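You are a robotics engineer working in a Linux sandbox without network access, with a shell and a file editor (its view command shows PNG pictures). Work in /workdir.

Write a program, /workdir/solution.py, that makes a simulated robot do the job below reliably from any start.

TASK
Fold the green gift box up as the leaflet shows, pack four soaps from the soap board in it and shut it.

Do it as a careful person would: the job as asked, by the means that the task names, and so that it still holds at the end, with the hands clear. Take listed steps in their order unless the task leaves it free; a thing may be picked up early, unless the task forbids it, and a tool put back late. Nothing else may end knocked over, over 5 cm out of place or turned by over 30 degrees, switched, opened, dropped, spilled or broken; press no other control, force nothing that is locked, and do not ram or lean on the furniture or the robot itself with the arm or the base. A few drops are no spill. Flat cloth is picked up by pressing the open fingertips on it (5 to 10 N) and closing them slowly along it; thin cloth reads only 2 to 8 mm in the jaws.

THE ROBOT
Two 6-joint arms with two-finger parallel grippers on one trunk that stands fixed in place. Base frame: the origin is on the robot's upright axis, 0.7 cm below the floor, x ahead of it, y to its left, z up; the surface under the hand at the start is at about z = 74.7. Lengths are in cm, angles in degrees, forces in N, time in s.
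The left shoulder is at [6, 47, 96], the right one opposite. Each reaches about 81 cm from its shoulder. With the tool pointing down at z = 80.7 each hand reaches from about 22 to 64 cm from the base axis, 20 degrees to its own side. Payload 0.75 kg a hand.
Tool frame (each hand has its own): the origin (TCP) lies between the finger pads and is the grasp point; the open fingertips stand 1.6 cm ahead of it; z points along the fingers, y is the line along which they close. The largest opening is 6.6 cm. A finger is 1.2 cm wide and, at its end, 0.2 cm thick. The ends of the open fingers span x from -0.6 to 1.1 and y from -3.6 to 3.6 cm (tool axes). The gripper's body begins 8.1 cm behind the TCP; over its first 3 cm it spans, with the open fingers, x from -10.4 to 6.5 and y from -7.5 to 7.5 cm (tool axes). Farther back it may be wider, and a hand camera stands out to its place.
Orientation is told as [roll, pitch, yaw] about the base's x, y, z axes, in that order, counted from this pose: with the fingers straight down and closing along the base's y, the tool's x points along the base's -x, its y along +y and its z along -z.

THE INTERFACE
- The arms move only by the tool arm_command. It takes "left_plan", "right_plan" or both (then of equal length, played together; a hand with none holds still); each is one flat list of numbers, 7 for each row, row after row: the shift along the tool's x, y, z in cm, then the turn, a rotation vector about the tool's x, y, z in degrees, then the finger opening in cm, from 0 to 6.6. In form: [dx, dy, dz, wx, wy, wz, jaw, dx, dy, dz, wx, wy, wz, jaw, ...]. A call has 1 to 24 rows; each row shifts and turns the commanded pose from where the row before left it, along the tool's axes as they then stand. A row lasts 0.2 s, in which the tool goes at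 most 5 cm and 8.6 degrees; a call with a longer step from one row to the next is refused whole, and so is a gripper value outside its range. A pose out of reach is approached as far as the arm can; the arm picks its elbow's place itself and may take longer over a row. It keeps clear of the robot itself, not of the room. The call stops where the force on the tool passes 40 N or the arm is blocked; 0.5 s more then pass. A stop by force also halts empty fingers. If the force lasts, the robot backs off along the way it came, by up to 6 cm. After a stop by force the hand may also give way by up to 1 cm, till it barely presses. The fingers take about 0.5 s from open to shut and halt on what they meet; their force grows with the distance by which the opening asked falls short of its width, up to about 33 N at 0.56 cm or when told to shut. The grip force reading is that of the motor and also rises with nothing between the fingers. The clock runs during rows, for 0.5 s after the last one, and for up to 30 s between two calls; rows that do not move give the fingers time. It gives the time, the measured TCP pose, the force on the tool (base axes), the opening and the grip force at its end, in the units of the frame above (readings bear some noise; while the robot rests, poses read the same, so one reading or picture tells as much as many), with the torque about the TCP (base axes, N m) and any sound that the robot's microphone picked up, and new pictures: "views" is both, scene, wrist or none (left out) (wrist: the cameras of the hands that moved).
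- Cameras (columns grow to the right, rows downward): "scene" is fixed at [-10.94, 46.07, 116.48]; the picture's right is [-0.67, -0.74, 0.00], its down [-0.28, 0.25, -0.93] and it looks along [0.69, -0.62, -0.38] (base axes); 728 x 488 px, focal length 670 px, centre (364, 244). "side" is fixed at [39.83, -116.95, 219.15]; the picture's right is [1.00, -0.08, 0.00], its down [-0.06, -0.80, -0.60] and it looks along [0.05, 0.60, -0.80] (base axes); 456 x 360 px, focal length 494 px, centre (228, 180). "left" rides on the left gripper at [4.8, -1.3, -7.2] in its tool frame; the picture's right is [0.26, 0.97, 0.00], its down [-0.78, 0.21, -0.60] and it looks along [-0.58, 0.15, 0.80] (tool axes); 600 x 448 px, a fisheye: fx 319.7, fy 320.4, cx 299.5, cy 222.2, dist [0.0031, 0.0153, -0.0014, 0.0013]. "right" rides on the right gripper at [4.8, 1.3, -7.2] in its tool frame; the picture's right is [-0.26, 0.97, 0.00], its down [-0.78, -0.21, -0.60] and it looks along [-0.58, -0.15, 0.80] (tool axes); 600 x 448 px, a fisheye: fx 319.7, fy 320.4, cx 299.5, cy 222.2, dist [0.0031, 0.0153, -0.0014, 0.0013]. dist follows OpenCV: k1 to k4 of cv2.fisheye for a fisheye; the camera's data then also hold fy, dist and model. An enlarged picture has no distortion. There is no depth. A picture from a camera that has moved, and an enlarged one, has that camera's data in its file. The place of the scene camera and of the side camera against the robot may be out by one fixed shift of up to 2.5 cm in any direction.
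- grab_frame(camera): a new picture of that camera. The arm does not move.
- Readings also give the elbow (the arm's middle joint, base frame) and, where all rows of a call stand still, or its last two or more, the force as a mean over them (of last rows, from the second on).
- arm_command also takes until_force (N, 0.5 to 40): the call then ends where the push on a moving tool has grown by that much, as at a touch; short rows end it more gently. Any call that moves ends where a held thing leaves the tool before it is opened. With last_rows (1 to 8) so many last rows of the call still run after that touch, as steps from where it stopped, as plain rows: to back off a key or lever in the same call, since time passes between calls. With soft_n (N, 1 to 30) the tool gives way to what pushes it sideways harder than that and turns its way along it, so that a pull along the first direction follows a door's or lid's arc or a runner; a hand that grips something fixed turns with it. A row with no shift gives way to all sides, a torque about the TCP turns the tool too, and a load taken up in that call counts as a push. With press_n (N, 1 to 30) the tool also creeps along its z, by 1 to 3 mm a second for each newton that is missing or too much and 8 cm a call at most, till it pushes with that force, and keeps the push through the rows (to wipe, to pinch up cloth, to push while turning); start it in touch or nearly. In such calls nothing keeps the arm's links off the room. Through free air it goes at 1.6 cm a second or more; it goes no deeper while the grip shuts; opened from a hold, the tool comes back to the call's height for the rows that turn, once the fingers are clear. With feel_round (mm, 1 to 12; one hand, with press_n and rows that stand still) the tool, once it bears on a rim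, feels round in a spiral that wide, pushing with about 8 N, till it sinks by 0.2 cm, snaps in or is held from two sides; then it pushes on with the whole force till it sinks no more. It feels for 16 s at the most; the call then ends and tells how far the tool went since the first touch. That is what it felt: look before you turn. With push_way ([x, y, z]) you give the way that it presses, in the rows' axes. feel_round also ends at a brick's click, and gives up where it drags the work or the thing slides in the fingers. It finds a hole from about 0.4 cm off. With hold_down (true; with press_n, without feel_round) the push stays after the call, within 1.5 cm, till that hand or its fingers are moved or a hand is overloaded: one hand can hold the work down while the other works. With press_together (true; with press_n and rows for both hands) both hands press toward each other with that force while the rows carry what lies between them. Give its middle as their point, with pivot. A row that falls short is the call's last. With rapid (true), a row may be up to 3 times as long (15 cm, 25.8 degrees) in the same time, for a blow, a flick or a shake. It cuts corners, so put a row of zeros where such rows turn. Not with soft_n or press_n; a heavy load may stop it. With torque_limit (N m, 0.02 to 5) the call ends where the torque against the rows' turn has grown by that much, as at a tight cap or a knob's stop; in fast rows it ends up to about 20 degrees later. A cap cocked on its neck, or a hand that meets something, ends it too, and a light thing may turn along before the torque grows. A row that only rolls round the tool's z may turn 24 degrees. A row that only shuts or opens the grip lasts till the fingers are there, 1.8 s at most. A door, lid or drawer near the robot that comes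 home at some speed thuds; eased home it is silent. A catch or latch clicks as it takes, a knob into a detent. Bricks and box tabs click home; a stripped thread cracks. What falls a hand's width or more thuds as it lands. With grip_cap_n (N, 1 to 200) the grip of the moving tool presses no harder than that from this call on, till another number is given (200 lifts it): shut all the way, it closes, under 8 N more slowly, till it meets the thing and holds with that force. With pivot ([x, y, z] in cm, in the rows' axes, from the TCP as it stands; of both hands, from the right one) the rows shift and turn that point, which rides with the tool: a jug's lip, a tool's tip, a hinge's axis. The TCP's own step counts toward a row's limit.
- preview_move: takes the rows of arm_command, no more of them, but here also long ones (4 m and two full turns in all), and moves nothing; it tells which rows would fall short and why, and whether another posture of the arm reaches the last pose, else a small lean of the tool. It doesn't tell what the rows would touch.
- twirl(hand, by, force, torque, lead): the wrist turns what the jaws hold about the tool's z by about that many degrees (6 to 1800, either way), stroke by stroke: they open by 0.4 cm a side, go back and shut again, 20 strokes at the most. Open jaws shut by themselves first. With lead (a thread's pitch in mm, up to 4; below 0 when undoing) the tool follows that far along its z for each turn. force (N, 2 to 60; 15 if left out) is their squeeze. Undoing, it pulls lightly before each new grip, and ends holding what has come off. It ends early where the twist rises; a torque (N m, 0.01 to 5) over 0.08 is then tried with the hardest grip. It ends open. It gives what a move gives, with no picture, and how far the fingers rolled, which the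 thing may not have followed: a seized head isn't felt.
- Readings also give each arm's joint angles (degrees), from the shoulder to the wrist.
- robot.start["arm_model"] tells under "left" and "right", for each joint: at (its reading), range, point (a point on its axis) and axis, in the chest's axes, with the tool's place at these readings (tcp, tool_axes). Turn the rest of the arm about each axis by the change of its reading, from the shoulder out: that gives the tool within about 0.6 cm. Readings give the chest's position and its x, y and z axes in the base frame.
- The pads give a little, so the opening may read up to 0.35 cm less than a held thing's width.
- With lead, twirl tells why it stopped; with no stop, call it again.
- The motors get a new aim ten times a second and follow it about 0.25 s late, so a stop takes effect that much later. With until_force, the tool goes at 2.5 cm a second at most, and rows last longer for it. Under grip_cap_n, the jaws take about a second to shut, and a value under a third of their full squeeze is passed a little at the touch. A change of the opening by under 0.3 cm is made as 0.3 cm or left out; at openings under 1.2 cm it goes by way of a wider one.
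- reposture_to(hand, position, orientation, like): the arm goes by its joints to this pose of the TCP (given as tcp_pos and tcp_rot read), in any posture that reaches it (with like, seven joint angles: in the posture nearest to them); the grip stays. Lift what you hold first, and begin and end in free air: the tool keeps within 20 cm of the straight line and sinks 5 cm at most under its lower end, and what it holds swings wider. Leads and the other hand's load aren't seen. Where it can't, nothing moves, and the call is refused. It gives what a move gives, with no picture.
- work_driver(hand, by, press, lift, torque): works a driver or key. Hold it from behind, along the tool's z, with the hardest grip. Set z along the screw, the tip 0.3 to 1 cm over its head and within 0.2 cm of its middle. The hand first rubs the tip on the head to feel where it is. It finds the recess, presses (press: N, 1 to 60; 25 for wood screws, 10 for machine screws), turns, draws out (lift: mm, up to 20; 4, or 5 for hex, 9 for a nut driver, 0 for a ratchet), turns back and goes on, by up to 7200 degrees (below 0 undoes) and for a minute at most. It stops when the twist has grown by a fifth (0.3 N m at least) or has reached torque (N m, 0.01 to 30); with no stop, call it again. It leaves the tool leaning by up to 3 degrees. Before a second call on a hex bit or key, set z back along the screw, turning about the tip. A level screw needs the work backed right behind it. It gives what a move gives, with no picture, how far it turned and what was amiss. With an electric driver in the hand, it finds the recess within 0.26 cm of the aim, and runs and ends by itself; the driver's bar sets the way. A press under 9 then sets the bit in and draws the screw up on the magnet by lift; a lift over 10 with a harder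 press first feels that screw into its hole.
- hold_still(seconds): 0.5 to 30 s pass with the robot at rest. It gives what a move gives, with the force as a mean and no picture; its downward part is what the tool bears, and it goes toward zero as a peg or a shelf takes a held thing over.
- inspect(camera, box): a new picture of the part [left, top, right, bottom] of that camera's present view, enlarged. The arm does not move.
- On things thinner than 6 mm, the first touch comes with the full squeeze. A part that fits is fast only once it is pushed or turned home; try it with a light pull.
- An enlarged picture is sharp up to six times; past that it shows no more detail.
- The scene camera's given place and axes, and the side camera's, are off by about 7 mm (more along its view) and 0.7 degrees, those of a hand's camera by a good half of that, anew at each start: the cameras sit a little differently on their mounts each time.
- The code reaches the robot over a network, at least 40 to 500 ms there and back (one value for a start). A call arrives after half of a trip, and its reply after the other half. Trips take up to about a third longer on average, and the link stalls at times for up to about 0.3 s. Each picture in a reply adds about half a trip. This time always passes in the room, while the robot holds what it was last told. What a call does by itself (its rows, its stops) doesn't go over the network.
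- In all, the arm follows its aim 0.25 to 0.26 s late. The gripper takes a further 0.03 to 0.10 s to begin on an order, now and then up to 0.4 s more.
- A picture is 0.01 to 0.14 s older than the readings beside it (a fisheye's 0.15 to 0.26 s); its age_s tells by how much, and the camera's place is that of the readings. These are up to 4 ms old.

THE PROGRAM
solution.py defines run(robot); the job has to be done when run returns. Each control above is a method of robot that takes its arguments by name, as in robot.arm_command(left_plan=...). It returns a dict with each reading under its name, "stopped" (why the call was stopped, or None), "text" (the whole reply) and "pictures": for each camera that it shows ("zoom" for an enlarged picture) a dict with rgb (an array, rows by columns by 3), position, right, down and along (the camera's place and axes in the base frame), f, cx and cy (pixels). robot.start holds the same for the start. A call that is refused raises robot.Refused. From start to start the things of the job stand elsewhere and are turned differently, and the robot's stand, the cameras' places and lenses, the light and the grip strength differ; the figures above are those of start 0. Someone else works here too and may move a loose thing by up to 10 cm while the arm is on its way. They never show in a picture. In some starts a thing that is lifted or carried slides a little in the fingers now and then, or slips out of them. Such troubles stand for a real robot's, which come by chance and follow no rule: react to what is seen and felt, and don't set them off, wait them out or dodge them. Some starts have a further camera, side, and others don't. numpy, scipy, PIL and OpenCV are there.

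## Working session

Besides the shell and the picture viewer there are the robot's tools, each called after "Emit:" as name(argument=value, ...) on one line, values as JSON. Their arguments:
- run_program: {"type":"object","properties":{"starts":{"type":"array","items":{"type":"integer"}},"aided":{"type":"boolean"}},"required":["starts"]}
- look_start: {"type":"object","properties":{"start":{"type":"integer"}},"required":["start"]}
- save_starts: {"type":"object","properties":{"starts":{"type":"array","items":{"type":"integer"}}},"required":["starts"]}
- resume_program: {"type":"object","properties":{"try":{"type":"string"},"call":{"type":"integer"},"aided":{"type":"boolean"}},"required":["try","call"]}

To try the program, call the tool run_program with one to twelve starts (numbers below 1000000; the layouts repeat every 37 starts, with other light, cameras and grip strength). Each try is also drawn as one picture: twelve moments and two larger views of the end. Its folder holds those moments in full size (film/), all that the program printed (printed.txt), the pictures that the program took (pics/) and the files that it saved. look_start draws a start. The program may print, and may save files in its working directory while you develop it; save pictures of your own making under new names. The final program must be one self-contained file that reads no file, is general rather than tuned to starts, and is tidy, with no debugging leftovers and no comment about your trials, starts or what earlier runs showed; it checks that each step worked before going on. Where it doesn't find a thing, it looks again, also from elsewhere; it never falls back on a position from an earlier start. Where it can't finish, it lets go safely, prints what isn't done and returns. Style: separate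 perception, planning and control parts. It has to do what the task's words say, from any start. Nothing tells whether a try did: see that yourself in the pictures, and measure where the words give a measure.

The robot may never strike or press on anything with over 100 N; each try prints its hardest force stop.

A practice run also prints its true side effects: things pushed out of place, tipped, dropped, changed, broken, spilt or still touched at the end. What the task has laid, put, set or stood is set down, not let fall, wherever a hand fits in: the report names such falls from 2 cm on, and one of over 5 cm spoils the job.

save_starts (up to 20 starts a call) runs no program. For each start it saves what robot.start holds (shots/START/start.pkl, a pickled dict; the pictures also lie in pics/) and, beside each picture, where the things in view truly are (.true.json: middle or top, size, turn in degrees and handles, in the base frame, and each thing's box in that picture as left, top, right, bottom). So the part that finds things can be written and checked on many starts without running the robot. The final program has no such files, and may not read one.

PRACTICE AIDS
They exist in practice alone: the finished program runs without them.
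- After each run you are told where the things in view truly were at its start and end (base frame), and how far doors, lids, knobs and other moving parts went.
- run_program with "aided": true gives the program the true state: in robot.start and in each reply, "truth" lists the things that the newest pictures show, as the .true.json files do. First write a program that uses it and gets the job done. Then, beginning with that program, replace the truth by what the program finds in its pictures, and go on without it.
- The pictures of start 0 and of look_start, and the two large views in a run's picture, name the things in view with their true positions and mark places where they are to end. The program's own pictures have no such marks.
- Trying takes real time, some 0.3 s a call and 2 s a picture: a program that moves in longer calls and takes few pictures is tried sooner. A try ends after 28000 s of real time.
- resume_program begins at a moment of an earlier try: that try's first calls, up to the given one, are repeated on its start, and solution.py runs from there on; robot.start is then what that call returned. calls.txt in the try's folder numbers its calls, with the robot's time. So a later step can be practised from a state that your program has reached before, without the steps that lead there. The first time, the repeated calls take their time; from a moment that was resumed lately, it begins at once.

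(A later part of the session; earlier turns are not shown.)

```bash
cd /workdir && cat src/47_planner.py src/20_box.py; cat dev/t_job.py
```

```text
# ======================================================================================
# Planning: which strokes, where the box has to lie for them, and the ways in between
# ======================================================================================

AMPLE = 1.8
FLIPS = [1, -1]
COSTS = {"lean": 1 / 90, "ease": 1 / 50, "along": 1 / 40}
FLOOR_CORNERS = np.array(list(product((-7, 7), (-6, 6), (0,))))


class Part:
    """One hand's share of a step: a stroke, with the values that its options may take."""

    def __init__(self, hand, stroke, box, later=(), fingers=True, **options):
        options = {key: value if isinstance(value, list) else [value] for key, value in options.items()}
        box = box.placed(np.eye(4))
        card = np.vstack([box.folded(folds).surface(1.2) for folds in ({}, *later)]) if later is not None else None
        self.hand, self.stroke, self.fingers = hand, stroke, fingers
        self.choices = [dict(zip(options, values)) for values in product(*options.values())]
        self.keys, self.holds, self.limits, self.merits = [], [], [], []
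        for choice in self.choices:
            phases = stroke(box, **choice)
            keys = self._thinned([way for phase in phases for way in phase.ways])
            self.keys.append(keys)
            self.holds.append(phases[1 if len(phases) < 4 else 2].ways[-1])
            self.limits.append(9.0 if card is None else 3 * min(hand_distance(*key[:2], card, False) for key in keys))
            self.merits.append(max(0.3, 1 - sum(abs(choice[key]) * COSTS[key] for key in choice if key in COSTS)))

    @staticmethod
    def _thinned(ways):
        keys = []
        for way in ways:
            if all(np.dot(separation(way.pose, key.pose), [1, 0.2]) > 2.5 for key in keys):
                keys.append(way)
        return keys + [min(ways, key=lambda way: way.pose[2, 3] + way.wrench[2] / 100)]

    def beside(self, holder):
        """The room between each hold of the other hand and each choice of this one."""
        skins = [hand_skin(hold) for hold in holder.holds]
        return np.array([[min(hand_distance(*key[:2], skin) for key in keys) - 1.0 for keys in self.keys]
                         for skin in skins])

    def rate(self, room, kin, frames):
        """How well each choice would go with the box at each frame; at 0 or below it would not."""
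        values = np.tile(self.limits, (len(frames), 1))
        for value, keys in zip(values.T, self.keys):
            for key in keys:
                alive = value > 0
                spare = room.spare(kin, frames[alive] @ key.pose, key.jaw, self.fingers, max(0, -key.wrench[2]))
                value[alive] = np.minimum(value[alive], spare)
            alive = np.flatnonzero(value > 0)
            rolls = kin.postures(frames[alive, None] @ np.array([key.pose for key in keys[:-1]]))[0][..., 5]
            value[alive[np.abs(np.diff(rolls)).max(-1, initial=0) > 150]] = -1
        return np.minimum(values, np.minimum(1.2 + 0.2 * values, AMPLE)) * self.merits


class Plan:
    """Parts that follow one another; each hand keeps its last hold while the other one moves."""

    def __init__(self, *parts, supported=True):
        self.parts, self.supported, self.links = parts, supported, {}
        for i, part in enumerate(parts):
            holders = [k for k in range(i) if parts[k].hand != part.hand]
            if holders:
                self.links[i] = holders[-1], part.beside(parts[holders[-1]])

    def rate(self, room, kins, frames, throughout=False):
        """How well the plan would go at each frame, and the best choice for each part there."""
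        values = [part.rate(room, kins[part.hand], frames) for part in self.parts]
        if throughout:
            values = [value.min(0, keepdims=True) for value in values]
        for i, (holder, gaps) in reversed(self.links.items()):
            follow = np.array([np.minimum(values[i], gap).max(1) for gap in gaps]).T
            values[holder] = np.minimum(values[holder], follow + 0.01 * values[holder] * (follow > 0))
        picks = []
        for i, value in enumerate(values):
            holder, gaps = self.links.get(i, (None, None))
            picks.append((value if gaps is None else np.minimum(value, gaps[picks[holder]])).argmax(1))
        total = np.min([value.max(1) for i, value in enumerate(values) if i not in self.links], 0)
        if self.supported:
            total = np.minimum(total, room.support(apply_each(frames, FLOOR_CORNERS)).min(1))
        return total, np.array(picks).T


Move = namedtuple("Move", "hand stroke choice")
Carry = namedtuple("Carry", "hand place choice")


def either_way(*frames):
    return [frame @ flat_pose(0, 0, yaw) for frame in frames for yaw in (0, 180)]


class Planner:
    def __init__(self, room, kins):
        self.room, self.kins = room, kins
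        self.random = np.random.default_rng(0)

    def choose(self, plans, frames):
        """The value and the moves of the plan that goes best with the box at a frame, or at all of several."""
        frames = np.reshape(frames, (-1, 4, 4))
        rated = [(*plan.rate(self.room, self.kins, frames, throughout=True), plan) for plan in plans]
        value, picks, plan = max(rated, key=lambda entry: entry[0].min())
        return value.min(), [Move(part.hand, part.stroke, part.choices[k]) for part, k in zip(plan.parts, picks[0])]

    def slide_room(self, box, frames):
        """The room that the box has at each of these frames."""
        outline = np.unique(np.round(box.placed(np.eye(4)).outlines(3) * 2), axis=0) / 2
        clearance = np.min([self.room.clearance(apply_each(frames, few)).min(-1) for few in np.array_split(outline, 8)], 0)
        return np.minimum(clearance, self.room.support(apply_each(frames, np.array([[0, -3, 0]])))[..., 0] - 4)

    def station(self, plans, box):
        """The best place for the box to be slid to, unturned if that will do: its value and the way there."""
        straight = self._station(plans, box, np.zeros(1))
        if straight[0] > 1.05:
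            return straight
        turned = self._station(plans, box, np.arange(-100, 101, 5.0))
        return turned if turned[0] > straight[0] + 0.3 else straight

    def _station(self, plans, box, turns):
        ranges = np.arange(-24, 25, 1.5), np.arange(-36, 37, 2.0), turns
        frames = np.tile(np.eye(4), (*map(len, ranges), 1, 1))
        frames[..., :3, :3] = [turn(EZ * yaw) @ box.frame[:3, :3] for yaw in turns]
        frames[..., :3, 3] = box.frame[:3, 3] + np.stack(np.meshgrid(*ranges[:2], [0], indexing="ij"), -1)
        here = tuple(len(r) // 2 for r in ranges)
        room = self.slide_room(box, frames)
        toll = np.where(room >= min(0.4, room[here]), 1 + 3 * np.clip(2 - room, 0, 3), np.inf)
        effort = np.full(toll.shape, np.inf)
        effort[here] = 0
        lengths = length(np.moveaxis(np.indices((3, 3, 3)) - 1, 0, -1))
        for _ in range(45):
            effort = np.minimum(effort, ndimage.grey_erosion(effort, structure=1 - lengths, mode="nearest") + toll)
        cells = np.argwhere(np.isfinite(effort) & (room > 0) | (effort == 0))
        cells = cells[np.argsort(effort[tuple(cells.T)], kind="stable")]
        best = 0, 0, here
        for few in np.array_split(cells, len(cells) // 1500 + 1):
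            few = tuple(few.T)
            discount = 1 / (1 + effort[few] / 40)
            if AMPLE * discount[0] < best[0]:
                break
            values = np.max([plan.rate(self.room, self.kins, frames[few])[0] for plan in plans], 0)
            k = (values * discount).argmax()
            best = max(best, (values[k] * discount[k], values[k], tuple(axis[k] for axis in few)))
        path = [best[2]]
        while path[-1] != here:
            around = np.clip(np.argwhere(lengths > 0) - 1 + path[-1], 0, np.subtract(toll.shape, 1))
            costs = effort[tuple(around.T)] + lengths[lengths > 0] + 99 * (around == path[-1]).all(1)
            path.append(tuple(around[costs.argmin()]))
        return best[1], [frames[cell] for cell in path[::-1]]

    def leg(self, box, path, drags):
        """The longest straight start of a path along which one of the drags can take the box: its moves and frames."""
        least, drags = self.slide_room(box, np.array(path)).min(), list(drags)
        for end in path[:0:-1]:
            frames = np.array([blend(path[0], end, t) for t in np.linspace(0, 1, 9)])
            if end is not path[1] and self.slide_room(box, frames).min() < min(least, 1):
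                continue
            for plan, most_turn in drags:
                if separation(path[0], end)[1] < most_turn:
                    value, moves = self.choose([plan], frames)
                    if value > 0.3:
                        return moves, frames
        return None, None

    def grasps(self, hand, soap, frames, things):
        """How well each grasp would go on a soap lying at each of the frames, and the grasps."""
        part = Part(hand, grasp, soap, None, False, flip=FLIPS, lean=[0, -12, 12, -24, 24, -36, 36, -48, 48])
        values = part.rate(self.room, self.kins[hand], np.array(frames))
        for i, k in np.argwhere(values > 0):
            near = hand_distance(frames[i] @ part.holds[k].pose, soap.size[1], things)
            values[i, k] *= np.interp(near, [-0.7, 0, 1.5], [0, 0.7, 1])
        return values, part.choices

    def relay_spots(self, box, soaps, vacated):
        """Frames at which a soap can be put down: on the bare table, or where another one has lain."""
        spots = np.array(list(product(range(24, 60, 2), range(-36, 26, 2), [self.room.table])))
        taken = np.vstack([box.surface(1.5), *[soap.corners() for soap in soaps]])
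        free = np.minimum(self.room.clearance(spots), length(spots[:, None, :2] - taken[:, :2]).min(1) - 1)
        spots = spots[np.minimum(free, self.room.support(spots)) > 5]
        return [flat_pose(*spot[:2], yaw, spot[2]) for spot in spots for yaw in range(0, 360, 30)] + either_way(*vacated)

    def carries(self, soap, slot, box, others, vacated):
        """The carries that take a soap to its slot: one by the right hand, if need be after one by the left."""
        things = np.vstack([box.surface(1.2), *[other.corners() for other in others]])
        places, spots = either_way(box.frame @ shift(*slot, CARD / 2)), [soap.frame] + self.relay_spots(box, others, vacated)
        setting, choices = self.grasps("right", soap, places, things)
        right = np.minimum(self.grasps("right", soap, spots, things)[0][:, None], setting).reshape(len(spots), -1)
        left = self.grasps("left", soap, spots, things)[0]
        left = np.minimum(left, left[0])
        values = np.minimum(left.max(1), right.max(1)) + 0.1 * (left.max(1) * right.max(1)).clip(0)
        values[0] = 2 * right[0].max()
        k = values.argmax()
        if values[k] <= 0:
            return []
        place, choice = divmod(right[k].argmax(), len(choices))
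        return [Carry("left", spots[k], choices[left[k].argmax()])] * int(k > 0) + [Carry("right", places[place], choices[choice])]

    def route(self, hand, start, goal, things):
        """Waypoints through free air from one waypoint to another, clear of the room and of these points."""
        kin, jaw = self.kins[hand], max(start.jaw, goal.jaw)

        def room_at(poses):
            near = min(hand_distance(T, opening, things) for T in poses for opening in {start.jaw, goal.jaw})
            return min(near - 0.5, self.room.spare(kin, np.array(poses), jaw).min() + 1)

        def above(T, height):
            q = kin.solve(shift(z=max(0, self.room.table + height - T[2, 3])) @ T)
            return np.maximum(q, [-360, -360, min(kin.crook + 22, kin.solve(T)[2]), -360, -360, -360])

        wanted, routes = min(2.5, room_at([start.pose, goal.pose]) - 0.3), []
        for height in (0, 12, 17, 23, 30, 36):
            a, b = above(start.pose, height), above(goal.pose, height)
            shares = np.linspace(0, 1, int(max(np.abs(b - a).max() / 7, separation(start.pose, goal.pose)[0] / 3)) + 2)
            poses = [kin.forward(above(kin.forward(a + (b - a) * t), height)) for t in shares]
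            climbs = [blend(A, B, t) for A, B in ((start.pose, poses[0]), (goal.pose, poses[-1])) for t in (0.3, 0.6)]
            ways = [Way(T, start.jaw + (goal.jaw - start.jaw) * t) for T, t in zip(poses, shares)]
            routes.append((room_at(poses + climbs), ways + [goal]))
            if routes[-1][0] >= wanted:
                break
        return max(routes, key=lambda entry: entry[0])[1]

    def vantages(self, hand, mount, targets, distances, height, count, steepness=0.5):
        """Poses, as unlike as may be, from which a hand's camera looks at one of the targets."""
        kin, poses, draw = self.kins[hand], [], self.random.uniform
        for _ in range(1500):
            R = leaning([*self.random.normal(size=2), 0], draw(0, 55)) @ turn(EZ * draw(-180, 180)) @ DOWN
            sight = R @ mount[:3, 2]
            place = self.random.choice(targets) - sight * draw(*distances) - R @ mount[:3, 3]
            if sight[2] < -steepness and place[2] > self.room.table + height:
                poses.append(pose(R, place))
        poses = np.reshape(poses, (-1, 4, 4))
        q = kin.postures(poses)[0]
        good = (self.room.spare(kin, poses, WIDE) > 3) & (np.abs(q[:, 3]) < 60) & (np.abs(q[:, 5]) < 130)
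        poses, q = poses[good], q[good] * [2, 2, 1, 1, 1, 0.5]
        picks = [0] if len(q) else []
        while 0 < len(picks) < min(count, len(q)):
            picks.append(length(q[:, None] - q[picks]).min(1).argmax())
        return [poses[k] for k in sorted(picks, key=lambda k: q[k, 5])]


# ======================================================================================
# The gift box: panels and creases, as they lie in the flat blank
# ======================================================================================
# The box's frame is in the middle of its floor: x runs along the front wall, y towards it.

CARD = 0.3
SIDE_X, EAR_Y, FRONT_Y, WALL = 9.65, 7.82, 8.15, 5.52
INNER_Y, WING_X, FLAP_Y = 14.33, 9.15, -29.0
SOAP = np.array([6.8, 4.4, 2.0])


class Panel:
    """A convex piece of card, hinged to its parent. Its cut edge is an open polyline."""

    def __init__(self, name, parent, pivot, outward, corners, cuts=None):
        self.name, self.parent = name, parent
        self.pivot, self.outward = np.r_[pivot, 0.0], np.r_[outward, 0.0]
        self.axis = np.cross(self.outward, EZ)
        self.corners = np.array(corners, float)
        self.middle = self.corners.mean(0)
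        self.normals = self._normals(self.corners, np.roll(self.corners, -1, 0))
        self.bounds = (self.normals * self.corners).sum(1)
        self.cuts = [np.array(c, float) for c in ([corners] if cuts is None else cuts)]

    def _normals(self, starts, ends):
        normals = unit(ends - starts)[:, ::-1] * [1, -1]
        return normals * np.sign(((starts - self.middle) * normals).sum())

    def outside(self, points):
        """How far points of the panel's plane lie outside its outline."""
        return (points[..., :2] @ self.normals.T - self.bounds).max(-1)

    def rim(self, step):
        """Points along the cut edges and the crease, with their outward directions."""
        points, normals = [], []
        for line in self.cuts + ([self.corners[[-1, 0]]] if self.parent else []):
            for a, b, normal in zip(line, line[1:], self._normals(line[:-1], line[1:])):
                count = int(length(b - a) / step - 0.5)
                points += list(np.linspace(a, b, count + 2)[1:-1])
                normals += [normal] * count
        return np.reshape(points, (-1, 2)), np.reshape(normals, (-1, 2))

    def outline(self, step):
        """Points all round the panel."""
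        sides = zip(self.corners, np.roll(self.corners, -1, 0))
        points = np.vstack([np.linspace(a, b, int(length(b - a) / step) + 1, endpoint=False) for a, b in sides])
        return np.c_[points, np.zeros(len(points))]

    def surface(self, step):
        """Points spread over the panel."""
        low, high = self.corners.min(0) + 0.25, self.corners.max(0) - 0.25
        axes = [np.linspace(a, b, int((b - a) / step + 1.7)) for a, b in zip(low, high)]
        points = np.stack(np.meshgrid(*axes, [0.0]), -1).reshape(-1, 3)
        return points[self.outside(points) < 0.1]


def make_panels():
    def strip(name, parent, y0, y1, half):
        corners = [(half, y0), (half, y1), (-half, y1), (-half, y0)]
        return Panel(name, parent, (0, y0), (0, np.sign(y1 - y0)), corners, [corners[:2], corners[2:]])

    def mirrored(half):
        return half + [(-x, y) for x, y in half[::-1]]

    top = FRONT_Y + WALL
    inner = [(9.36, INNER_Y), (9.08, 19.68)]
    tabs = [(6.95, 19.68), (6.95, 19.98), (3.8, 19.98), (3.8, 19.68)]
    panels = [
        Panel("floor", None, (0, 0), (0, 1), mirrored([(SIDE_X, -FRONT_Y), (SIDE_X, FRONT_Y)]), []),
        strip("front", "floor", FRONT_Y, top, 9.8),
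        strip("top", "front", top, INNER_Y, 9.4),
        Panel("inner", "top", (0, INNER_Y), (0, 1), mirrored(inner), [mirrored(inner + tabs)]),
        strip("back", "floor", -FRONT_Y, -top, 9.6),
        Panel("lid", "back", (0, -top), (0, -1), mirrored([(WING_X, -top), (WING_X, FLAP_Y)]), []),
        Panel("flap", "lid", (0, FLAP_Y), (0, -1), mirrored([(8.62, FLAP_Y), (7.48, -33.5)]))]
    side = np.array([(SIDE_X, -7.85), (15.11, -7.85), (15.11, 7.85), (SIDE_X, 7.85)])
    ear = np.array([(9.97, EAR_Y), (9.97, 13.82), (13.91, 13.82), (14.92, 11.82), (14.92, EAR_Y)])
    wing = np.array([(WING_X, -14.3), (9.9, -14.42), (10.9, -14.95), (11.86, -16.0), (12.88, -17.6),
                     (13.79, -19.45), (13.79, -26.4), (WING_X, -28.2)])
    for s in (-1, 1):
        panels.append(Panel(("side", s), "floor", (s * SIDE_X, 0), (s, 0), side * [s, 1]))
        panels.append(Panel(("wing", s), "lid", (s * WING_X, -22.9), (s, 0), wing * [s, 1]))
        panels += [Panel(("ear", s, t), ("side", s), (s * 12.45, t * EAR_Y), (0, t), ear * [s, t]) for t in (-1, 1)]
    return {p.name: p for p in panels}


PANELS = make_panels()
CREASES = [name for name in PANELS if name != "floor"]


def lineage(name):
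    """The creases between the floor and a panel."""
    return [] if name == "floor" else [name] + lineage(PANELS[name].parent)


class Box:
    """Where the box is and how far each crease is folded."""

    def __init__(self, frame, folds=None):
        self.frame = frame
        self.folds = {**dict.fromkeys(CREASES, 0.0), **(folds or {})}
        self.poses = {"floor": frame}
        for name in CREASES:
            p = PANELS[name]
            self.poses[name] = self.poses[p.parent] @ about(p.pivot, p.axis * self.folds[name])

    def folded(self, folds):
        return Box(self.frame, {**self.folds, **folds})

    def placed(self, frame):
        return Box(frame, self.folds)

    def surface(self, step):
        return np.vstack([apply(T, PANELS[name].surface(step)) for name, T in self.poses.items()])

    def outlines(self, step):
        return np.vstack([apply(T, PANELS[name].outline(step)) for name, T in self.poses.items()])

    def hides(self, points, eye):
        """Which points the card hides from an eye."""
        hidden = np.zeros(len(points), bool)
        for name, T in self.poses.items():
            local, viewer = apply(inverse(T), points), apply(inverse(T), eye)
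            share = local[:, 2] / (local[:, 2] - viewer[2] + 1e-9)
            crossing = local + share[:, None] * (viewer - local)
            hidden |= (share > 0) & (share < 1) & (PANELS[name].outside(crossing) < 0.15)
        return hidden


import os
_seen = {}
def changes():
    o = {short(c): round(a) for c, a in SPY.folds.items()}
    if SPY.frame is not None: o['B'] = str(xyy(SPY.frame).round(1)[[0, 1, 3]]); o['tilt'] = SPY.tilt
    new = ' '.join(f'{k}={v}' for k, v in o.items() if _seen.get(k, 0) != v); _seen.update(o); return new
def hook(cls, name):
    def deco(f):
        old = getattr(cls, name); setattr(cls, name, lambda s, *a, **k: f(old, s, *a, **k))
    return deco
@hook(Driver, '_send')
def _(old, s, rows, grip):
    try: return old(s, rows, grip)
    finally:
        for h in rows:
            a = s.arms[h]; B = JOB.cell.box.frame if JOB.cell.box else np.eye(4)
            log(' ', SPY.n, h[0], 'at', apply(inverse(B), apply(a.pose, [.25, 0, TIP])).round(1), 'e', ((a.pose[:3, 3] - a.way.pose[:3, 3]) @ B[:3, :3]).round(1), 'F', (a.force @ B[:3, :3]).round().astype(int), 'gap', a.gap, '/%.1f' % a.jaw, SPY.r[h + '_finger_force'], changes())
@hook(Driver, 'view')
def _(old, s, name):
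    v = old(s, name); VIEWS.append(v); return v
@hook(Cell, 'look')
def _(old, s, *hands, more=()):
    VIEWS[:] = more; before = s.box, dict(s.unsure); t = time.process_time()
    try: return old(s, *hands, more=more)
    except Upset: log('LOOK FAILED'); raise
    finally:
        if KEEP: dump((VIEWS, before, s.box, SPY.frame, dict(SPY.folds)), 'look%04d.pkl' % SPY.n)
        err = '' if SPY.frame is None or not hasattr(JOB, 'W') else (xyy(s.box.frame) - xyy(JOB.W @ SPY.frame))[[0, 1, 3]].round(1)
        log('LOOK', SPY.n, xyy(s.box.frame)[[0, 1, 3]].round(1), err, *[f'{short(c)}={a:.0f}' + (f'({SPY.folds[c]:.0f})' if c in SPY.folds else '') for c, a in s.box.folds.items() if c in before[1] or abs(a - SPY.folds.get(c, a)) > 6 and c not in LOCKED], '%.0fs' % (time.process_time() - t))
@hook(Cell, 'begin')
def _(old, s, move, *a, **k):
    log('BEGIN', SPY.n, move.hand, move.stroke.__name__, {k: v for k, v in move.choice.items() if k != 'states'}); return old(s, move, *a, **k)
@hook(Cell, 'recover')
def _(old, s):
    log('RECOVER', SPY.n, traceback.format_exc().splitlines()[-1]); return old(s)
@hook(Cell, 'slide')
def _(old, s, path):
    log('SLIDE', xyy(path[0]).round(1), xyy(path[-1]).round(1)); return old(s, path)
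def soap_error(s):
    t = [apply(JOB.W, x['centre']) for x in SPY.soaps] if hasattr(JOB, 'W') else []
    p = apply(s.frame, EZ * s.size[2] / 2)
    return min((p - x for x in t), key=length).round(1) if t else ''
_find = find_soaps
def find_soaps(views, room, box):
    t = time.process_time(); r = _find(views, room, box)
    if hasattr(JOB, 'W'): dump((views, box, JOB.cell.room, [dict(centre=apply(JOB.W, x['centre']), yaw=x['yaw']) for x in SPY.soaps]), 'sv%04d.pkl' % SPY.n)
    log('SOAPS', SPY.n, *[f'{xyy(inverse(box.frame) @ x.frame).round(1)}{soap_error(x)}' for x in r], '%.0fs' % (time.process_time() - t)); return r
@hook(Cell, 'see_soap')
def _(old, s, hand, soap):
    VIEWS[:] = []; r = None
    try: r = old(s, hand, soap); return r
    finally:
        dump((VIEWS, s.box, [r or soap], SPY.soaps), 'soaps%04d.pkl' % SPY.n)
        log('SOAP', SPY.n, hand, r and xyy(inverse(soap.frame) @ r.frame).round(1), r and soap_error(r))
@hook(Job, 'carry')
def _(old, s, soap, c):
    log('CARRY', SPY.n, c.hand, xyy(soap.frame).round(), xyy(c.place).round(), c.choice); return old(s, soap, c)
def snapshot():
    c = JOB.cell; keep = c.room, c.planner, c.__dict__.pop('views', None); c.room = c.planner = None
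    dump((JOB, STEP, HOME), 'st%04d.pkl' % SPY.n); c.room, c.planner, _ = keep
@hook(Cell, 'prepare')
def _(old, s, plans):
    snapshot(); log('PREPARE', SPY.n); return old(s, plans)
def run(robot):
    global SPY, JOB, STEP, HOME, VIEWS
    SPY = Spy(robot); VIEWS = []; t0 = time.time()
    if RESUME:
        d = '/workdir/runs/' + RESUME[0]; JOB, STEP, HOME = undump(d + '/st%04d.pkl' % RESUME[1]); HOME = HOME or d; SPY.n = RESUME[1]
        c = JOB.cell; c.room = undump(HOME + '/cell.pkl')[0].room; c.planner = Planner(c.room, {h: a.kin for h, a in c.arms.items()})
        J = Job(SPY)
        for o, n in [(JOB, J), (c, J.cell), (c.driver, J.driver)] + [(c.arms[h], J.cell.arms[h]) for h in HANDS]: o.__dict__.update({**n.__dict__, **o.__dict__})
    else: JOB, STEP, HOME = Job(SPY), 0, None
    try:
        while STEP < min(LAST, len(JOB.steps())):
            what, f, *args = JOB.steps()[STEP]; log('STEP', STEP, SPY.n, what, args, 'real %.0f' % (time.time() - t0)); STEP and snapshot()
            f(*args)
            if STEP == 0:
                if SPY.frame is not None: JOB.W = JOB.cell.box.frame @ inverse(SPY.frame)
                dump((JOB.cell, SPY.frame, SPY.start.get('truth')), 'cell.pkl')
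            STEP += 1
        snapshot(); log('END', SPY.n, 'real %.0f' % (time.time() - t0))
    except Exception: log('FAILED', SPY.n, traceback.format_exc()[-600:])
    JOB.cell.let_go()
```

```bash
cd /workdir && cat src/10_geometry.py | sed -n 1,185p; cat src/37_soaps.py
```

```text
import re
from collections import deque, namedtuple
from contextlib import suppress
from itertools import product

import cv2
import numpy as np
from scipy import ndimage
from scipy.spatial import ConvexHull
from scipy.spatial.transform import Rotation

# ======================================================================================
# Geometry (cm and degrees; a pose is a 4 x 4 matrix)
# ======================================================================================

EX, EY, EZ = np.eye(3)
DOWN = np.diag([-1.0, 1.0, -1.0])
HANDS = ("left", "right")
OUTWARD = {"left": 1, "right": -1}


def other_hand(hand):
    return HANDS[hand == "left"]


def sind(a):
    return np.sin(np.radians(a))


def cosd(a):
    return np.cos(np.radians(a))


def atand(y, x):
    return np.degrees(np.arctan2(y, x))


def wrap(a):
    return (a + 180.0) % 360.0 - 180.0


def length(v):
    return np.linalg.norm(v, axis=-1)


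def unit(v):
    v = np.asarray(v, float)
    return v / (length(v)[..., None] + 1e-12)


def turn(vector):
    """Rotation matrix of a rotation vector."""
    x, y, z = np.radians(vector)
    angle = (x * x + y * y + z * z) ** 0.5 + 1e-12
    k = np.array([[0, -z, y], [z, 0, -x], [-y, x, 0]]) / angle
    return np.eye(3) + np.sin(angle) * k + (1 - np.cos(angle)) * k @ k


def turn_vector(rotation):
    return Rotation.from_matrix(rotation).as_rotvec(degrees=True)


def pose(rotation=None, place=(0, 0, 0)):
    T = np.eye(4)
    if rotation is not None:
        T[:3, :3] = rotation
    T[:3, 3] = place
    return T


def shift(x=0.0, y=0.0, z=0.0):
    return pose(None, (x, y, z))


def flat_pose(x, y, yaw, z=0.0):
    return pose(turn(EZ * yaw), (x, y, z))


def yaw_of(T):
    return atand(T[1, 0], T[0, 0])


def about(point, vector):
    """The rigid motion that turns by a rotation vector about a point."""
    R = turn(vector)
    return pose(R, np.asarray(point) - R @ point)


def inverse(T):
    return pose(T[:3, :3].T, -T[:3, :3].T @ T[:3, 3])


def apply(T, points):
    return np.asarray(points, float) @ T[:3, :3].T + T[:3, 3]


def apply_each(poses, points):
    return points @ np.swapaxes(poses[..., :3, :3], -1, -2) + poses[..., None, :3, 3]


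def blend(A, B, t):
    R = A[:3, :3] @ turn(turn_vector(A[:3, :3].T @ B[:3, :3]) * t)
    return pose(R, A[:3, 3] * (1 - t) + B[:3, 3] * t)


def separation(A, B):
    """Distance and angle between two poses."""
    cosine = (np.trace(A[:3, :3].T @ B[:3, :3]) - 1) / 2
    return length(A[:3, 3] - B[:3, 3]), np.degrees(np.arccos(np.clip(cosine, -1, 1)))


class Kinematics:
    """One six-joint arm. Joint angles are counted as for the right arm."""

    JOINTS = [0, 1, 3, 4, 5, 6]

    def __init__(self, start, hand):
        model = start["arm_model"][hand]
        points = np.array(model["point"])
        self.sign = np.array([1, 1, 1, 1, 1, 1] if hand == "right" else [-1, 1, 1, -1, 1, -1])
        self.limits = np.sort(np.array(model["range"])[self.JOINTS] * self.sign[:, None])
        self.shoulder = points[1] + np.round(start["chest position"], 1)
        upper = points[3] - points[1]
        self.upper = length(upper)
        self.fore = length(points[5] - points[3])
        self.hand = length(points[5] - model["tcp"])
        heading = model["at"][0] * self.sign[0]
        self.crook = atand(upper @ turn(EZ * heading)[:, 0], upper[2]) - model["at"][1]

    def links(self, q):
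        """Tool pose, elbow, wrist and the six joint axes."""
        waist = turn(EZ * q[0])
        lean = q[1] + self.crook
        elbow = self.shoulder + waist @ [sind(lean), 0, cosd(lean)] * self.upper
        fore = waist @ turn(EY * (q[1] + q[2]))
        wrist = elbow + fore[:, 2] * self.fore
        rolled = fore @ turn(EZ * q[3])
        tool = rolled @ turn(EY * q[4]) @ turn(EZ * q[5])
        axes = np.array([EZ, waist[:, 1], waist[:, 1], fore[:, 2], rolled[:, 1], tool[:, 2]])
        return pose(tool, wrist + tool[:, 2] * self.hand), elbow, wrist, axes

    def forward(self, q):
        return self.links(q)[0]

    def skeleton(self, q):
        """Points along the upper arm and the forearm, down to the gripper's body."""
        T, elbow, wrist, _ = self.links(q)
        joints = [self.shoulder - 15 * EZ, self.shoulder, elbow, wrist, apply(T, -15 * EZ)]
        return np.linspace(joints[:-1], joints[1:], 12).reshape(-1, 3)

    def jacobian(self, q):
        """Shift of the TCP and turn of the tool for one degree of each joint."""
        T, elbow, wrist, axes = self.links(q)
        centres = np.array([self.shoulder, self.shoulder, elbow, wrist, wrist, wrist])
        return np.c_[np.radians(np.cross(axes, T[:3, 3] - centres)), axes].T

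    def postures(self, poses):
        """Joint angles, with the wrist bent downward, and the reach to spare for any number of poses."""
        d = poses[..., :3, 3] - poses[..., :3, 2] * self.hand - self.shoulder
        cosine = (length(d) ** 2 - self.upper ** 2 - self.fore ** 2) / (2 * self.upper * self.fore)
        bend = np.degrees(np.arccos(np.clip(cosine, -1, 1)))
        lean = atand(length(d[..., :2]), d[..., 2]) - atand(self.fore * sind(bend), self.upper + self.fore * cosd(bend))
        heading = atand(d[..., 1], d[..., 0])
        x, y, z = np.moveaxis(poses[..., :3, :3], (-2, -1), (0, 1))
        x, y = x * cosd(heading) + y * sind(heading), y * cosd(heading) - x * sind(heading)
        x, z = x * cosd(lean + bend) - z * sind(lean + bend), x * sind(lean + bend) + z * cosd(lean + bend)
        wrist = atand(y[2], x[2]), atand(np.hypot(x[2], y[2]), z[2]), atand(z[1], -z[0])
        q = np.stack([heading, lean - self.crook, bend + self.crook, *wrist], -1)
        return q, self.upper + self.fore - length(d)

    def solve(self, T):
        return self.postures(T)[0]


class Solid:
    """A convex body, given by its corners."""

    def __init__(self, corners):
        self.corners = np.array(list(corners), float)
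        self.planes = np.unique(np.round(ConvexHull(self.corners).equations, 3), axis=0)

    def distance(self, points):
        return (np.tensordot(self.planes[:, :3], points, (1, -1)).T + self.planes[:, 3]).T.max(0)


# ======================================================================================
# Perception: the soaps
# ======================================================================================

class Soap(namedtuple("Soap", "frame size")):
    """A soap as it lies; its frame is in the middle of its underside."""

    def placed(self, frame):
        return self._replace(frame=frame)

    def corners(self):
        return apply(self.frame, CUBE * self.size)


CUBE = np.array(list(product((-0.5, 0.5), (-0.5, 0.5), (0, 1))))
TOP_FACE = np.array(list(product(np.linspace(-0.42, 0.42, 9), np.linspace(-0.42, 0.42, 9), (1,))))
TOP_NORMALS = np.repeat([EX, -EX, EY, -EY], 7, 0)
TOP_RIM = 0.95 * EZ + TOP_NORMALS / 2 + np.cross(EZ, TOP_NORMALS) * np.tile(np.linspace(-0.42, 0.42, 7), 4)[:, None]
SOAP_POSTURES = [(SOAP, 0.5), (SOAP, 2.3), (SOAP[[0, 2, 1]], 0.3)]


def shows_pink(view):
    image, wood = view.image, view.camera.wood
    red, blue = np.moveaxis(tint(image) - tint(wood), -1, 0)
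    return (red > -0.02) & (blue > 0.1) & (red + blue > 0.2) & (image[..., 0] > 0.3 * wood[0])


def soap_votes(view):
    """1 where a view shows the pink or white of a wrapper, -1 where it shows something else and 0 in the dark.

    A label in the shade is as grey as the board; it is told by the pink round it.
    """
    image, wood, pink = view.image, view.camera.wood, shows_pink(view).astype(np.uint8)
    framed = np.zeros_like(pink)
    for outline in cv2.findContours(pink, cv2.RETR_EXTERNAL, cv2.CHAIN_APPROX_SIMPLE)[0]:
        cv2.fillConvexPoly(framed, cv2.convexHull(outline), 1)
    white = ((tint(image) - tint(wood))[..., 1] > 0.12 - 0.06 * framed) & (image[..., 0] > (0.92 - 0.42 * framed) * wood[0])
    soap = cv2.morphologyEx(pink | white | (view.rgb.min(-1) > 235), cv2.MORPH_CLOSE, np.ones((3, 3), np.uint8))
    return np.where(soap, 1, np.where(is_dark(image), 0, -1)).astype(np.int8)


def soap_votes_beside(views, box):
    """Each view's votes for soap, without those for the standing card, which may hide it."""
    standing = [name for name, T in box.poses.items() if abs(T[2, 2]) < 0.9] + ["top"]
    return {view: np.maximum(soap_votes(view), silhouette(view, box, standing) - 1) for view in views}


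def rim_contrast(views, frames, size, bands):
    """How much brighter the views are inside the rim of a soap's top than outside it, for each of its frames."""
    offsets = np.multiply.outer(np.outer([-1, 1], bands), TOP_NORMALS)
    points = apply_each(frames, (TOP_RIM * size + offsets).reshape(-1, 3)).reshape(len(frames), 2, -1, 3)
    inner, outer = np.moveaxis([view.colours(view.project(points))[..., 2] for view in views], 2, 0)
    return (np.clip(np.log((inner + 1) / (outer + 1)), -0.1, 0.4) * (np.minimum(inner, outer) > 0)).mean(2).sum(0)


def fit_soap(votes, soap):
    """The soap where the rim of its top stands out best, and how well; 0 if the top shows no wrapper.

    Its height stays as it is unless there are several views.
    """
    views = [view for view in votes if view.shows(view.project(soap.corners())).any()] or list(votes)
    changes = np.array(list(product((0, -1, 1), repeat=4))) * [1, 1, 15, 0.7 * (len(views) > 1)]
    for step in np.repeat([0.6, 0.3, 0.15, 0.07], 2):
        frames = soap.frame @ [flat_pose(*change) for change in step * changes]
        contrasts = rim_contrast(views, frames, soap.size, np.linspace(0.1, 0.4 + step, 3))
        soap = soap.placed(frames[contrasts.argmax()])
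    top = apply(soap.frame, TOP_FACE * soap.size)
    wrapper, other = (carve(views, [votes[view] == kind for view in views], top).mean() for kind in (1, -1))
    return soap, contrasts.max() * (wrapper > 0.3 + 1.5 * other and contrasts.max() > 0.12 * (wrapper + other))


def find_soaps(views, room, box):
    """All soaps that the views show on the board, on the table or on the card. Pink tells them from other white things."""
    votes = soap_votes_beside(views, box)
    grid = np.moveaxis(np.indices((170, 280, 1)), 0, -1)[:, :, 0] / 2 + [8, -75, room.table + 2.3]
    wrapper, other = (carve(views, [vote == kind for vote in votes.values()], grid) for kind in (1, -1))
    pink = carve(views, map(shows_pink, views), grid)
    likely = (wrapper >= 1) & (wrapper >= 2 * other) & (room.support(grid) > 0) & (room.clearance(grid + 10 * EZ) > 1)
    inside = np.array(list(product(range(-6, 7, 2), range(-3, 4, 2), (0,))))
    around = np.array([*product(range(-6, 7, 2), (-6, 6), (0,)), *product((-8, 8), range(-4, 5, 2), (0,))])
    field, soaps = np.stack([np.where(likely, 1.0, -1.0), np.where(likely, -1.0, 1.0)], -1), []
    for _ in range(8):
        cell, yaw, score = best_match(field, 12, np.vstack([inside, around]), [0] * len(inside) + [1] * len(around), range(0, 180, 10))
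        if score < 0.25:
            break
        place = grid[tuple(cell + 12)]
        near = length(grid - place) < 3.5
        field[near, 0] = -3
        fits = [fit_soap(votes, Soap(flat_pose(*place[:2], yaw, room.table + level), size)) for size, level in SOAP_POSTURES]
        soap, evidence = max(fits, key=lambda fit: fit[1])
        fresh = all(separation(soap.frame, known.frame)[0] > 1.8 for known in soaps)
        if evidence > 0 and fresh and pink[near].sum() > 0.03 * wrapper[near].sum():
            soaps.append(soap)
    return soaps


def with_soap(heights, soap):
    """The heights, cut down to a soap's own round the place where it lies."""
    near = length(np.moveaxis(np.indices(heights.shape), 0, -1) + MAP_CORNER[:2] - soap.frame[:2, 3]) < 9
    return np.where(near, np.minimum(heights, 3), heights)
```

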